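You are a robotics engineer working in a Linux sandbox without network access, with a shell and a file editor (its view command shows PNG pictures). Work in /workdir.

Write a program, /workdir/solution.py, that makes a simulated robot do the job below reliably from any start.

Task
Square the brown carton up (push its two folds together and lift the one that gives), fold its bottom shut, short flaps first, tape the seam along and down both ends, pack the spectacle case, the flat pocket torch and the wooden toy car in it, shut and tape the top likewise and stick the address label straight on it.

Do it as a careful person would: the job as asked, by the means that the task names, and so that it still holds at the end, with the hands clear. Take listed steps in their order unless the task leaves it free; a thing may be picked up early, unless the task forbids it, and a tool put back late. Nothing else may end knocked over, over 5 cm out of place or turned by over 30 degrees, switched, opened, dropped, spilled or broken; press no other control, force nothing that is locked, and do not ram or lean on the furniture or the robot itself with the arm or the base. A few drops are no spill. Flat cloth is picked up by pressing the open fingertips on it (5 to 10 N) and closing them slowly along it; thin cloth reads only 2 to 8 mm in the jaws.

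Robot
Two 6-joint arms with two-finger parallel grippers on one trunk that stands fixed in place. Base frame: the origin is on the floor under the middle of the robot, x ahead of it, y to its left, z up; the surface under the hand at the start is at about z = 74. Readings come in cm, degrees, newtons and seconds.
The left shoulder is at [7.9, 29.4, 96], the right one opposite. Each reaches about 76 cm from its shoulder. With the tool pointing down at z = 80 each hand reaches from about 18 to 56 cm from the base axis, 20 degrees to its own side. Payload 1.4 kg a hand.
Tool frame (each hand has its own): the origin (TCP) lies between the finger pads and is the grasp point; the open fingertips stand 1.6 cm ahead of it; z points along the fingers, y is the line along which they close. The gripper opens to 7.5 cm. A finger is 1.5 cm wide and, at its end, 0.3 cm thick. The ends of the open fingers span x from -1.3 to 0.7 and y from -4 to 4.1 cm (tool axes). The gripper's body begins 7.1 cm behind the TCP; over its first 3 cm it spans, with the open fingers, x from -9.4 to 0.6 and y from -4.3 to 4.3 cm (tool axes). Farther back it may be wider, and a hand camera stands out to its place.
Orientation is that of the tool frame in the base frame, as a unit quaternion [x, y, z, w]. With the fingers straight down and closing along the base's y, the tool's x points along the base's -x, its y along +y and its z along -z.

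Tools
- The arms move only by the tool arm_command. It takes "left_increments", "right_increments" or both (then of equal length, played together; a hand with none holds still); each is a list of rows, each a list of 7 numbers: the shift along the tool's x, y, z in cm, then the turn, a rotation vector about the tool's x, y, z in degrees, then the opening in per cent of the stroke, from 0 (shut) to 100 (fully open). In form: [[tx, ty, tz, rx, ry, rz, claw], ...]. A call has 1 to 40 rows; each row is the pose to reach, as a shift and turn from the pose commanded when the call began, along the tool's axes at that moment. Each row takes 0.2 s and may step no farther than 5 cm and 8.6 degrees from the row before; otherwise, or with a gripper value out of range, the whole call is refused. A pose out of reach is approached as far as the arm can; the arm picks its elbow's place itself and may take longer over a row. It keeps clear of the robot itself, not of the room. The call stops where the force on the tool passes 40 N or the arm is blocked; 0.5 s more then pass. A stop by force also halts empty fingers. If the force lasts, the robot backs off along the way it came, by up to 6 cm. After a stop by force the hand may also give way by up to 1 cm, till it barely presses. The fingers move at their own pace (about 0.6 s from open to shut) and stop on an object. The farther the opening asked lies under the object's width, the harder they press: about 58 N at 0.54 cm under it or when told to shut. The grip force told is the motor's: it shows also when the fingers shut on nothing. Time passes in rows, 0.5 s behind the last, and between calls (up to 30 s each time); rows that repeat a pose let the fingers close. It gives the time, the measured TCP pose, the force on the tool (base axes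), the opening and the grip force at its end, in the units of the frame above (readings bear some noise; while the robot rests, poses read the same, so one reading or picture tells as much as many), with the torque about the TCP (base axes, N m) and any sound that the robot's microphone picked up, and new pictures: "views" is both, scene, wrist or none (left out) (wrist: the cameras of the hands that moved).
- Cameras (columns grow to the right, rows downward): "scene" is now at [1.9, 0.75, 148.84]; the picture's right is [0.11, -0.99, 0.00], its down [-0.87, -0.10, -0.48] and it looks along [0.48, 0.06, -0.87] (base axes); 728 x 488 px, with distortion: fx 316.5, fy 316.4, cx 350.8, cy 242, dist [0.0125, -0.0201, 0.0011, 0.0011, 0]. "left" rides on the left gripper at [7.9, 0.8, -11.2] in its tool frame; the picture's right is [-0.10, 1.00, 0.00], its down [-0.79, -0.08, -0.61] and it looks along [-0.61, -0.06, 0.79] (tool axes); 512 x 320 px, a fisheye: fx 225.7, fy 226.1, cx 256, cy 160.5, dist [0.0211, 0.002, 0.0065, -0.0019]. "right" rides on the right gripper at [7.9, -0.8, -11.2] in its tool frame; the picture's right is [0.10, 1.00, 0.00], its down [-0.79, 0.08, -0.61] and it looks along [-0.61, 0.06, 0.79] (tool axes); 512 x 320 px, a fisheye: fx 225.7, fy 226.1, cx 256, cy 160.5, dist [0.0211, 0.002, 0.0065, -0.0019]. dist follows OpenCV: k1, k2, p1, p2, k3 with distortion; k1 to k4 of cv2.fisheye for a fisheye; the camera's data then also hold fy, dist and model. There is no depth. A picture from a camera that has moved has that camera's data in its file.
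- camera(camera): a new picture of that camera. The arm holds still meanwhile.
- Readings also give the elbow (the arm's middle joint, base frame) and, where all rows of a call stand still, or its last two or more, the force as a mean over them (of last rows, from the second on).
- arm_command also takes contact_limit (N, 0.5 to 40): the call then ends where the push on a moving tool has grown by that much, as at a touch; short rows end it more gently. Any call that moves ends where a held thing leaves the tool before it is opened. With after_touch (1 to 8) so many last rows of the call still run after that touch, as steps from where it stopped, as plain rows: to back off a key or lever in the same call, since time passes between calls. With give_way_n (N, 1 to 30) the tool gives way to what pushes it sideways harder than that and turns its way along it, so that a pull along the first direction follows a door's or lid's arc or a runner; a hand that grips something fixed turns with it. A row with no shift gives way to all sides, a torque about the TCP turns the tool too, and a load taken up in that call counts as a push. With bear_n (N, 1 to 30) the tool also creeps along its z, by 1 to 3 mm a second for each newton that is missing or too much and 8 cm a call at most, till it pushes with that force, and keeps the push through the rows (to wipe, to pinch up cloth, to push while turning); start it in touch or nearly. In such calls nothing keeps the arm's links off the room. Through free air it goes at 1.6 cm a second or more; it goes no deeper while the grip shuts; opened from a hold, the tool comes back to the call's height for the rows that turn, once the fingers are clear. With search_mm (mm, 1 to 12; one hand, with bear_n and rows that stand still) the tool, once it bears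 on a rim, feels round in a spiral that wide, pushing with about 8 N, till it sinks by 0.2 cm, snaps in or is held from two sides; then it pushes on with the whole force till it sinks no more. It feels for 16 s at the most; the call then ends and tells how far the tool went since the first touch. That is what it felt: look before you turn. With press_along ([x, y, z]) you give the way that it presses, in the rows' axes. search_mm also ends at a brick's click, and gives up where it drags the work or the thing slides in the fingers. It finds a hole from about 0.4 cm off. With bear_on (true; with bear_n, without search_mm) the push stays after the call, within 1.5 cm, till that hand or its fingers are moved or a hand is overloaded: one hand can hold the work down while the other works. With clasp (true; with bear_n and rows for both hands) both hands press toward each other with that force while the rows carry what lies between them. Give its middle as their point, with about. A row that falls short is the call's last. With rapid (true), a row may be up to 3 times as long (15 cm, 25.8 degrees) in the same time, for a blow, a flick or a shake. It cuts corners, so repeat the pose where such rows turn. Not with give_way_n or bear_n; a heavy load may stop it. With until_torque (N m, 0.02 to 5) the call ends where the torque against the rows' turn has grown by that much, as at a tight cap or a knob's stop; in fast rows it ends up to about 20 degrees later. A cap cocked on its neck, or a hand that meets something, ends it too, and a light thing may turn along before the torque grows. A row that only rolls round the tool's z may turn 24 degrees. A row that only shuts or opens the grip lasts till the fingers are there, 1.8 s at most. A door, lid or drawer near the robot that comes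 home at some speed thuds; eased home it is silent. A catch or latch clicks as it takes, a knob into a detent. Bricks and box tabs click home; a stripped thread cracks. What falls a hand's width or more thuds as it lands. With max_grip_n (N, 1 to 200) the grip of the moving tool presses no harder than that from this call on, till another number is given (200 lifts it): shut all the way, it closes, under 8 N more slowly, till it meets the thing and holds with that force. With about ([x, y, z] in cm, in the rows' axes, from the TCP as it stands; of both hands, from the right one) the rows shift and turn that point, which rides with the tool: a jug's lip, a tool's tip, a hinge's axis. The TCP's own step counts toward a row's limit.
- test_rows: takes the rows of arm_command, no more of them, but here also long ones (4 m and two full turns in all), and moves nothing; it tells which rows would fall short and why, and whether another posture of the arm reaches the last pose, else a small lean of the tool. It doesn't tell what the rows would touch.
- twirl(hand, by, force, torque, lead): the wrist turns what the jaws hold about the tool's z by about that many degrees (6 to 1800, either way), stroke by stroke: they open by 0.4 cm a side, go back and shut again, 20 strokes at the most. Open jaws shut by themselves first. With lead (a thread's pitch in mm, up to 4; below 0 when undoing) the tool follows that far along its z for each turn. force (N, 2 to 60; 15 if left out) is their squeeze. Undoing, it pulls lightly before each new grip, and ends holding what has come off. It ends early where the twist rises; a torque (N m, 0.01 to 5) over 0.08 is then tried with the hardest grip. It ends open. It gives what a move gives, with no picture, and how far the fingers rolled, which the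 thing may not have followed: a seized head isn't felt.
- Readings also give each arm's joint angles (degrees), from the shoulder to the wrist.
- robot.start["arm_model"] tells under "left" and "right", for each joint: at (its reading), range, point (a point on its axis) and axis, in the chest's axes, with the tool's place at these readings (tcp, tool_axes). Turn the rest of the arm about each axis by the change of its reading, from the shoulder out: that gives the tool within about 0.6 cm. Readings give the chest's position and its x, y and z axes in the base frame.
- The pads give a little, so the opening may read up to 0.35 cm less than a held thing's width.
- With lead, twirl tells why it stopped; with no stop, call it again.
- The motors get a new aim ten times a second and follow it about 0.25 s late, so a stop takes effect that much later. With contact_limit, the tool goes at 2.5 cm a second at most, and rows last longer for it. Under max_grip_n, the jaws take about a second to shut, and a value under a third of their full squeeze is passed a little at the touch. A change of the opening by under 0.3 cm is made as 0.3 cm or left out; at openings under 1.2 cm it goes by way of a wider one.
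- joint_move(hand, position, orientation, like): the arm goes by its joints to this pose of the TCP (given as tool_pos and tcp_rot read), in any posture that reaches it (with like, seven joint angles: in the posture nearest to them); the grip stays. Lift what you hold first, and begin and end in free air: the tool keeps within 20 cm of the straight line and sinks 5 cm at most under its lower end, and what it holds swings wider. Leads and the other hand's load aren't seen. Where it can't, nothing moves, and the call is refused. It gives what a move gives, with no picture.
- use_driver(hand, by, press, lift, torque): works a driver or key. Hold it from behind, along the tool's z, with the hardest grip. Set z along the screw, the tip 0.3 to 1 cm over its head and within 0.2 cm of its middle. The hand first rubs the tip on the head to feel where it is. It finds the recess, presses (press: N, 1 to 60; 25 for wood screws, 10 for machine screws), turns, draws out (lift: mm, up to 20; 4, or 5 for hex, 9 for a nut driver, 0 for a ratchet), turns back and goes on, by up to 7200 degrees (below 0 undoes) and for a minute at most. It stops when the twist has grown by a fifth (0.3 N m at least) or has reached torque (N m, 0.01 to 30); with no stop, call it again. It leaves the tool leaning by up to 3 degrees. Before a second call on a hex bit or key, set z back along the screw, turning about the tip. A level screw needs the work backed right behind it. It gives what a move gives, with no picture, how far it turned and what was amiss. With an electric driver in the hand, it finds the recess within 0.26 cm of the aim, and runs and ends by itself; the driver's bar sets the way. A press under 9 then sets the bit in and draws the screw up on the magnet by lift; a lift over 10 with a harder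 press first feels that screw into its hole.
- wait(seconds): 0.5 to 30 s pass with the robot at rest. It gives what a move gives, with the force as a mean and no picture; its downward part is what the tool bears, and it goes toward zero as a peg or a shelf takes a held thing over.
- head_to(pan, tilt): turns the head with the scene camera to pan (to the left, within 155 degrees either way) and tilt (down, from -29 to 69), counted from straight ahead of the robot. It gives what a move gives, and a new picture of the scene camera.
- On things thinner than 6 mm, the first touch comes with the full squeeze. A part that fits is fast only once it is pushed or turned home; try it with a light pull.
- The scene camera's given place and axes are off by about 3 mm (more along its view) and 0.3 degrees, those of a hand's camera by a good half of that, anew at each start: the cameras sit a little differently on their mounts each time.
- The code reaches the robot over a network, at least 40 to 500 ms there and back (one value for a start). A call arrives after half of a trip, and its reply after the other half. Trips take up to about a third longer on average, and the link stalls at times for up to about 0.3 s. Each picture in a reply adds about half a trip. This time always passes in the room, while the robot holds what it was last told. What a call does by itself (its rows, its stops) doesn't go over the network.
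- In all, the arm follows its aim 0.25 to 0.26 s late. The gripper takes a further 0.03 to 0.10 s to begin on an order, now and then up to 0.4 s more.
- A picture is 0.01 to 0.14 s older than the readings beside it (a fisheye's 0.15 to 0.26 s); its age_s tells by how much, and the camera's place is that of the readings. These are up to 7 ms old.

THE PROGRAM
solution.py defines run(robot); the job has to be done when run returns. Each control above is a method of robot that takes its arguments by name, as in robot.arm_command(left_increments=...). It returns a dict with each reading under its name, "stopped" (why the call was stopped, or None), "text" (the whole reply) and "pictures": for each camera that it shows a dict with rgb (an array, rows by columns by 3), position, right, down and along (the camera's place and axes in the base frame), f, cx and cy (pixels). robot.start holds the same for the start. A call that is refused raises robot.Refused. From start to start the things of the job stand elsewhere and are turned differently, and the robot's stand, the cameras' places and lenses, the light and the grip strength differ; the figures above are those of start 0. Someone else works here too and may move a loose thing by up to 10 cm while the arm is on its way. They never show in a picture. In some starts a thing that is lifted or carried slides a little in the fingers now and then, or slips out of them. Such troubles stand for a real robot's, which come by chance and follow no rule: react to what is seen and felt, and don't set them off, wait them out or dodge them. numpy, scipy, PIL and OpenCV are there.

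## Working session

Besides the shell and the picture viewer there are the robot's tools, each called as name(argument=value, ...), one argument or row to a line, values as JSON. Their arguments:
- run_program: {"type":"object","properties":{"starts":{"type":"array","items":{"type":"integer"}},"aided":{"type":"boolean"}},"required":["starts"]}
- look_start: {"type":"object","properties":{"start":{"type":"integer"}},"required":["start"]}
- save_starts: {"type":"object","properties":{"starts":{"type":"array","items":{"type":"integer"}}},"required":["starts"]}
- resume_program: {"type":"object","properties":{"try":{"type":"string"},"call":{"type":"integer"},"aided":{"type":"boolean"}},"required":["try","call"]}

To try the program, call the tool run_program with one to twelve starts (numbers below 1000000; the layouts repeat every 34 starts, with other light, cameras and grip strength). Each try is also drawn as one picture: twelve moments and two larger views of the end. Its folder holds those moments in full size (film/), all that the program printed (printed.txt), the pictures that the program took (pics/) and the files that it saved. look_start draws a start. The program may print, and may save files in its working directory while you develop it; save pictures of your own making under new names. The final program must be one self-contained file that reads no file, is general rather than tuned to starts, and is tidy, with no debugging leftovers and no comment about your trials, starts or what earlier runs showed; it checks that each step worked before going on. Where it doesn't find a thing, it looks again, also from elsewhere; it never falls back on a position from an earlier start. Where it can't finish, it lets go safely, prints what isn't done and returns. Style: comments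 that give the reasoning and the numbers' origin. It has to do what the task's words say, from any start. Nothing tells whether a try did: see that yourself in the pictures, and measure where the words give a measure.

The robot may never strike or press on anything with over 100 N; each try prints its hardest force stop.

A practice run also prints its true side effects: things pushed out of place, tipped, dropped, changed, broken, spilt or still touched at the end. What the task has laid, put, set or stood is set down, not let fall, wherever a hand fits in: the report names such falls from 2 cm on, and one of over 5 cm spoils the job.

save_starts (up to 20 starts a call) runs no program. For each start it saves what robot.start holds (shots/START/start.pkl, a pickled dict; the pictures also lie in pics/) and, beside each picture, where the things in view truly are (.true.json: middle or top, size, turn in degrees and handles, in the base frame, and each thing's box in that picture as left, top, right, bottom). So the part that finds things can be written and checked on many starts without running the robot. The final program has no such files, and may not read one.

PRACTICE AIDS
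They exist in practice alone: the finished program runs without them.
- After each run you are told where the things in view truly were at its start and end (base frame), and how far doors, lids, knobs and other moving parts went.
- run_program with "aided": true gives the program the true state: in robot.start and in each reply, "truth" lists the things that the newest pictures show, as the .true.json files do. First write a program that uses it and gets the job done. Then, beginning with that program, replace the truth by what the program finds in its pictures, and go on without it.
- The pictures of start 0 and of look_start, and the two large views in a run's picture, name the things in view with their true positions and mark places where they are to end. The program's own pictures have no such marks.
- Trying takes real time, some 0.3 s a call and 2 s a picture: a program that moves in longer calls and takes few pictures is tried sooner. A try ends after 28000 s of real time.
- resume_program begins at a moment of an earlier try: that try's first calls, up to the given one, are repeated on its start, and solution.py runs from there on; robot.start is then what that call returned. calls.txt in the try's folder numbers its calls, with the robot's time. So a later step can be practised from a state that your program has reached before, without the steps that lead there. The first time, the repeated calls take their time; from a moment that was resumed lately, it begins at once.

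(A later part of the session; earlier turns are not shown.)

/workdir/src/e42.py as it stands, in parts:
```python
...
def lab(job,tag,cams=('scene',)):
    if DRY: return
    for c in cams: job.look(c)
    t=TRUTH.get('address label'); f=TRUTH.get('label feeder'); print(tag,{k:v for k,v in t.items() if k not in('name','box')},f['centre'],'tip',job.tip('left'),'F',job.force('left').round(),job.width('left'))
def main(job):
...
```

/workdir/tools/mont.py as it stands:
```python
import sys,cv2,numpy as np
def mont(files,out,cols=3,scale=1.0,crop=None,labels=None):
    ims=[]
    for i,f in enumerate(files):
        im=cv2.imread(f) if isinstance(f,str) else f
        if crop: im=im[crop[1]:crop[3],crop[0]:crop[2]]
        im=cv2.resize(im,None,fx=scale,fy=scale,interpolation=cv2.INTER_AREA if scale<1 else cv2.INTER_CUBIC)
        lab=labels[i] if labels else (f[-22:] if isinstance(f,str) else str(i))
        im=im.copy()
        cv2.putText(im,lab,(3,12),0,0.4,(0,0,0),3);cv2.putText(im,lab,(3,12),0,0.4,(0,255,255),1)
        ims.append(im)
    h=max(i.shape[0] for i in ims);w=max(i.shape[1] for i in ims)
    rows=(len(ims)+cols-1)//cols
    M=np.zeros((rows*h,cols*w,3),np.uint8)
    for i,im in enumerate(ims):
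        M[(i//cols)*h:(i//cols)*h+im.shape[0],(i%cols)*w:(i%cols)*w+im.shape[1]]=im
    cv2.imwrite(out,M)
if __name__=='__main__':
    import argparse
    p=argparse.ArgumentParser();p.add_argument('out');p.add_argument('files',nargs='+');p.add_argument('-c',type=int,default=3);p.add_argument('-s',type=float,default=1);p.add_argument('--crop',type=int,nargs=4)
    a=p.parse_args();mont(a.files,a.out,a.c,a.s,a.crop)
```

run_program(
  starts=[3],
  aided=true,
)

```text
start 3: the program ran to its end; ended at 11 s after 5 calls; force stops 0; side effects: none; picture: runs/067_start3/film.png
truly, at the start (base frame, cm): brown carton middle [47.0, -17.0, 74.2], turned -90.0 degrees; spectacle case middle [41.6, 19.4, 75.7], turned -20.0 degrees; brown carton inside top [42.5, -17.0, 82.3], turned -90.0 degrees; flat pocket torch middle [54.1, 8.8, 75.5], turned -91.0 degrees; wooden toy car middle [31.1, 7.2, 75.9], turned 86.0 degrees; address label middle [66.5, 8.0, 81.5], turned -90.0 degrees; brown carton front bottom flap middle [37.9, -17.0, 74.2], turned to 0.0 degrees (shut 90.0, open 0.0); brown carton left bottom flap middle [38.3, -14.0, 74.8], turned to 0.0 degrees (shut 90.0, open 0.0); brown carton back bottom flap middle [37.9, -33.0, 75.1], turned to 0.0 degrees (shut 90.0, open 0.0); brown carton left wall middle [47.0, -14.0, 74.8], turned to 2.0 degrees (shut 90.0, open 0.0); brown carton back wall middle [47.0, -33.0, 75.1], turned to 178.0 degrees (shut 90.0, open 0.0); brown carton left top flap middle [55.7, -14.0, 74.8], turned to 0.0 degrees (shut 90.0, open 0.0); brown carton front top flap middle [56.1, -17.0, 74.2], turned to 0.0 degrees (shut 90.0, open 0.0); brown carton back top flap middle [56.1, -33.0, 75.1], turned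 to 0.0 degrees (shut 90.0, open 0.0)
truly, at the end (base frame, cm): brown carton middle [47.0, -17.0, 74.2], turned -90.0 degrees; spectacle case middle [41.6, 19.4, 75.7], turned -20.0 degrees; brown carton inside top [42.5, -17.0, 82.3], turned -90.0 degrees; flat pocket torch middle [54.1, 8.8, 75.5], turned -91.0 degrees; wooden toy car middle [31.1, 7.2, 75.9], turned 86.0 degrees; address label middle [66.5, 8.0, 81.5], turned -90.0 degrees
truly, parts that move: brown carton front bottom flap turns from 90 (shut) to 0 (open) degrees: 0 at the start, 0 to 0 on the way, 0 at the end; brown carton left bottom flap turns from 90 (shut) to 0 (open) degrees: 0 at the start, 0 to 0 on the way, 0 at the end; brown carton back bottom flap turns from 90 (shut) to 0 (open) degrees: 0 at the start, 0 to 0 on the way, 0 at the end; brown carton left wall turns from 90 (shut) to 0 (open) degrees: 2 at the start, 2 to 2 on the way, 2 at the end; brown carton back wall turns from 90 (shut) to 0 (open) degrees: 178 at the start, 178 to 178 on the way, 178 at the end; brown carton left top flap turns from 90 (shut) to 0 (open) degrees: 0 at the start, 0 to 0 on the way, 0 at the end; brown carton front top flap turns from 90 (shut) to 0 (open) degrees: 0 at the start, 0 to 0 on the way, 0 at the end; brown carton back top flap turns from 90 (shut) to 0 (open) degrees: 0 at the start, 0 to 0 on the way, 0 at the end
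```

```bash
cd /workdir && ./show 067 250
```

```text
## 067_start3
[66.3  8.4 81.5] 0.08461604685169949
FAILED TypeError("'NoneType' object is not subscriptable") ['lab:2199']
```

```bash
cd /workdir && sed -i "s/f\['centre'\],'tip'/f and f['centre'],'tip'/; s/for k,v in t.items() if k not in('name','box')/for k,v in (t or {}).items() if k not in('name','box')/" src/e42.py && ./build e42
```

```text
(no output)
```

run_program(
  starts=[3],
  aided=true,
)

```text
start 3: the program ran to its end; ended at 69 s after 67 calls; force stops 0; side effects: none; picture: runs/068_start3/film.png
truly, at the start (base frame, cm): brown carton middle [47.0, -17.0, 74.2], turned -90.0 degrees; spectacle case middle [41.6, 19.4, 75.7], turned -20.0 degrees; brown carton inside top [42.5, -17.0, 82.3], turned -90.0 degrees; flat pocket torch middle [54.1, 8.8, 75.5], turned -91.0 degrees; wooden toy car middle [31.1, 7.2, 75.9], turned 86.0 degrees; address label middle [66.5, 8.0, 81.5], turned -90.0 degrees; brown carton front bottom flap middle [37.9, -17.0, 74.2], turned to 0.0 degrees (shut 90.0, open 0.0); brown carton left bottom flap middle [38.3, -14.0, 74.8], turned to 0.0 degrees (shut 90.0, open 0.0); brown carton back bottom flap middle [37.9, -33.0, 75.1], turned to 0.0 degrees (shut 90.0, open 0.0); brown carton left wall middle [47.0, -14.0, 74.8], turned to 2.0 degrees (shut 90.0, open 0.0); brown carton back wall middle [47.0, -33.0, 75.1], turned to 178.0 degrees (shut 90.0, open 0.0); brown carton left top flap middle [55.7, -14.0, 74.8], turned to 0.0 degrees (shut 90.0, open 0.0); brown carton front top flap middle [56.1, -17.0, 74.2], turned to 0.0 degrees (shut 90.0, open 0.0); brown carton back top flap middle [56.1, -33.0, 75.1], turned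 to 0.0 degrees (shut 90.0, open 0.0)
truly, at the end (base frame, cm): brown carton middle [46.2, -14.7, 74.2], turned -88.0 degrees; brown carton inside top [41.8, -14.9, 82.3], turned -88.0 degrees; address label middle [46.4, -19.4, 75.4], turned -141.0 degrees
truly, parts that move: brown carton front bottom flap turns from 90 (shut) to 0 (open) degrees: 0 at the start, 0 to 0 on the way, 0 at the end; brown carton left bottom flap turns from 90 (shut) to 0 (open) degrees: 0 at the start, 0 to 0 on the way, 0 at the end; brown carton back bottom flap turns from 90 (shut) to 0 (open) degrees: 0 at the start, 0 to 0 on the way, 0 at the end; brown carton left wall turns from 90 (shut) to 0 (open) degrees: 2 at the start, 2 to 2 on the way, 2 at the end; brown carton back wall turns from 90 (shut) to 0 (open) degrees: 178 at the start, 178 to 178 on the way, 178 at the end; brown carton left top flap turns from 90 (shut) to 0 (open) degrees: 0 at the start, 0 to 0 on the way, 0 at the end; brown carton front top flap turns from 90 (shut) to 0 (open) degrees: 0 at the start, 0 to 0 on the way, 0 at the end; brown carton back top flap turns from 90 (shut) to 0 (open) degrees: 0 at the start, 0 to 0 on the way, 0 at the end
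```

```bash
cd /workdir && ./show 068 250
```

```text
## 068_start3
[66.3  8.4 81.5] -0.18753925020311019
start {'centre': [66.5, 8.0, 81.5], 'size': [7.6, 11.4, 0.0], 'yaw': -90.0, 'tilt': 0, 'foot_top_z': [81.4, 81.6]} None tip [  9.5  54.4 102.4] F [-0. -0. -0.] 7.49
  plan 1.2 take the label (1, 0, 10) l flat pocket torch@1=1.7
before {'centre': [66.5, 8.0, 81.5], 'size': [7.6, 11.4, 0.0], 'yaw': -90.0, 'tilt': 0, 'foot_top_z': [81.4, 81.6]} [69.1, 8.0, 77.7] tip [58.7  8.4 81.5] F [-0. -1. -0.] 3.99
at {'centre': [66.5, 8.0, 81.5], 'size': [7.6, 11.4, 0.0], 'yaw': -90.0, 'tilt': 0, 'foot_top_z': [81.4, 81.6]} [69.1, 8.0, 77.7] tip [62.5  8.6 82.1] F [-2.  1.  1.] 3.99
shut {'centre': [66.8, 8.1, 82.0], 'size': [7.6, 11.4, 0.0], 'yaw': -87.0, 'tilt': 6, 'foot_top_z': [81.5, 82.6]} [69.2, 8.0, 77.7] tip [62.5  8.4 81.8] F [-2.  0.  1.] 0.0
up1.5 {'centre': [66.7, 8.3, 82.7], 'size': [7.6, 11.4, 0.0], 'yaw': -87.0, 'tilt': 15, 'foot_top_z': [81.5, 84.0]} [69.2, 8.0, 77.7] tip [62.5  8.3 83.3] F [ 1. -1. -1.] 0.0
up3.5 {'centre': [66.8, 8.3, 83.9], 'size': [7.6, 11.4, 0.0], 'yaw': -87.0, 'tilt': 24, 'foot_top_z': [81.9, 85.9]} [69.2, 8.0, 77.7] tip [63.   8.5 85.2] F [-0. -1. -1.] 0.0
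up7 {'centre': [67.2, 8.3, 87.3], 'size': [7.6, 11.4, 0.0], 'yaw': -86.0, 'tilt': 25, 'foot_top_z': [85.3, 89.3]} [69.2, 8.0, 77.7] tip [63.4  8.5 88.7] F [-0.  0. -1.] 0.0
over {'centre': [46.6, -20.9, 83.1], 'size': [7.6, 11.4, 0.0], 'yaw': -144.0, 'tilt': 44, 'foot_top_z': [79.3, 87.0]} [69.2, 8.0, 77.7] tip [ 44.9 -17.5  86.2] F [ 0. -1. -2.] 0.0
down7 {'centre': [46.6, -21.0, 79.4], 'size': [7.6, 11.4, 0.0], 'yaw': -144.0, 'tilt': 44, 'foot_top_z': [75.5, 83.2]} [69.2, 8.0, 77.7] tip [ 44.9 -17.6  82.3] F [-0. -1.  1.] 0.0
down4 {'centre': [47.1, -21.8, 77.7], 'size': [7.6, 11.4, 0.0], 'yaw': -144.0, 'tilt': 24, 'foot_top_z': [75.3, 80.1]} [69.2, 8.0, 77.7] tip [ 44.9 -17.6  79.2] F [-1.  2.  1.] 0.0
down2 {'centre': [47.1, -22.0, 76.7], 'size': [7.6, 11.4, 0.0], 'yaw': -144.0, 'tilt': 9, 'foot_top_z': [75.3, 78.0]} [69.2, 8.0, 77.7] tip [ 44.9 -17.5  77.1] F [-1.  0.  2.] 0.0
down0.5 {'centre': [47.4, -22.3, 76.3], 'size': [7.6, 11.4, 0.0], 'yaw': -144.0, 'tilt': 3, 'foot_top_z': [75.3, 77.3]} [69.2, 8.0, 77.7] tip [ 45.1 -17.8  76.4] F [-0.  2.  2.] 0.0
  plan 3.0 press (50, 40, 0) r mate@1=3.5
{'right': array([ 48. , -22.4,  75.3])}
pressed {'centre': [47.5, -22.2, 76.3], 'size': [7.6, 11.4, 0.0], 'yaw': -144.0, 'tilt': 3, 'foot_top_z': [75.3, 77.3]} [69.2, 8.0, 77.7] tip [ 45.1 -17.8  76.4] F [-1.  1.  1.] 0.0
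opened {'centre': [47.4, -22.1, 75.9], 'size': [7.6, 11.4, 0.0], 'yaw': -144.0, 'tilt': 3, 'foot_top_z': [75.3, 76.6]} [69.2, 8.0, 77.7] tip [ 45.  -17.8  76.2] F [-0.  1.  1.] 1.19
back {'centre': [47.4, -22.0, 75.4], 'size': [7.6, 11.4, 0.0], 'yaw': -144.0, 'tilt': 3, 'foot_top_z': [75.2, 75.6]} [69.2, 8.0, 77.7] tip [ 43.5 -15.4  75.8] F [ 1. -2. -1.] 1.19
back {'centre': [47.4, -22.0, 75.4], 'size': [7.6, 11.4, 0.0], 'yaw': -144.0, 'tilt': 3, 'foot_top_z': [75.2, 75.6]} [69.2, 8.0, 77.7] tip [ 42.1 -13.3  76.1] F [ 1. -1. -1.] 1.19
gone {'centre': [47.5, -21.9, 75.4], 'size': [7.6, 11.4, 0.0], 'yaw': -144.0, 'tilt': 3, 'foot_top_z': [75.2, 75.6]} [69.2, 8.0, 77.7] tip [  9.5  54.4 102.4] F [ 0. -2. -2.] 1.19
wiped {'centre': [46.4, -19.4, 75.4], 'size': [7.6, 11.4, 0.0], 'yaw': -141.0, 'tilt': 3, 'foot_top_z': [75.2, 75.6]} [69.2, 8.0, 77.7] tip [  9.4  54.4 102.4] F [ 0. -1. -1.] 1.19
end {'centre': [46.4, -19.4, 75.4], 'size': [7.6, 11.4, 0.0], 'yaw': -141.0, 'tilt': 3, 'foot_top_z': [75.2, 75.6]} [69.2, 8.0, 77.7] tip [  9.4  54.4 102.4] F [-0. -1. -1.] 1.19
```

```bash
cd /workdir && P=runs/068_start3/pics; ls $P | grep png | tr '\n' ' '; L=($(ls $P/*_left.png)); S=($(ls $P/*_scene.png)); ./py tools/mont.py view/a.png ${L[2]} ${L[6]} ${L[7]} ${L[9]} ${L[11]} ${L[14]} -c 3 -s 0.8; ./py tools/mont.py view/b.png ${S[8]} ${S[9]} ${S[10]} ${S[11]} ${S[13]} ${S[-1]} -c 3 -s 2.2 --crop 250 130 430 280
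```

```text
000_left.png 000_right.png 000_scene.png 004_scene.png 005_scene.png 009_left.png 010_scene.png 012_left.png 013_scene.png 015_left.png 016_scene.png 018_left.png 019_scene.png 021_left.png 022_scene.png 024_left.png 025_scene.png 027_left.png 028_scene.png 030_left.png 031_scene.png 033_left.png 034_scene.png 036_left.png 037_scene.png 039_left.png 040_scene.png 048_right.png 049_left.png 050_scene.png 052_left.png 053_scene.png 055_left.png 056_scene.png 058_left.png 059_scene.png 063_right.png 064_scene.png 067_right.png 068_scene.png 070_scene.png 071_scene.png 
```

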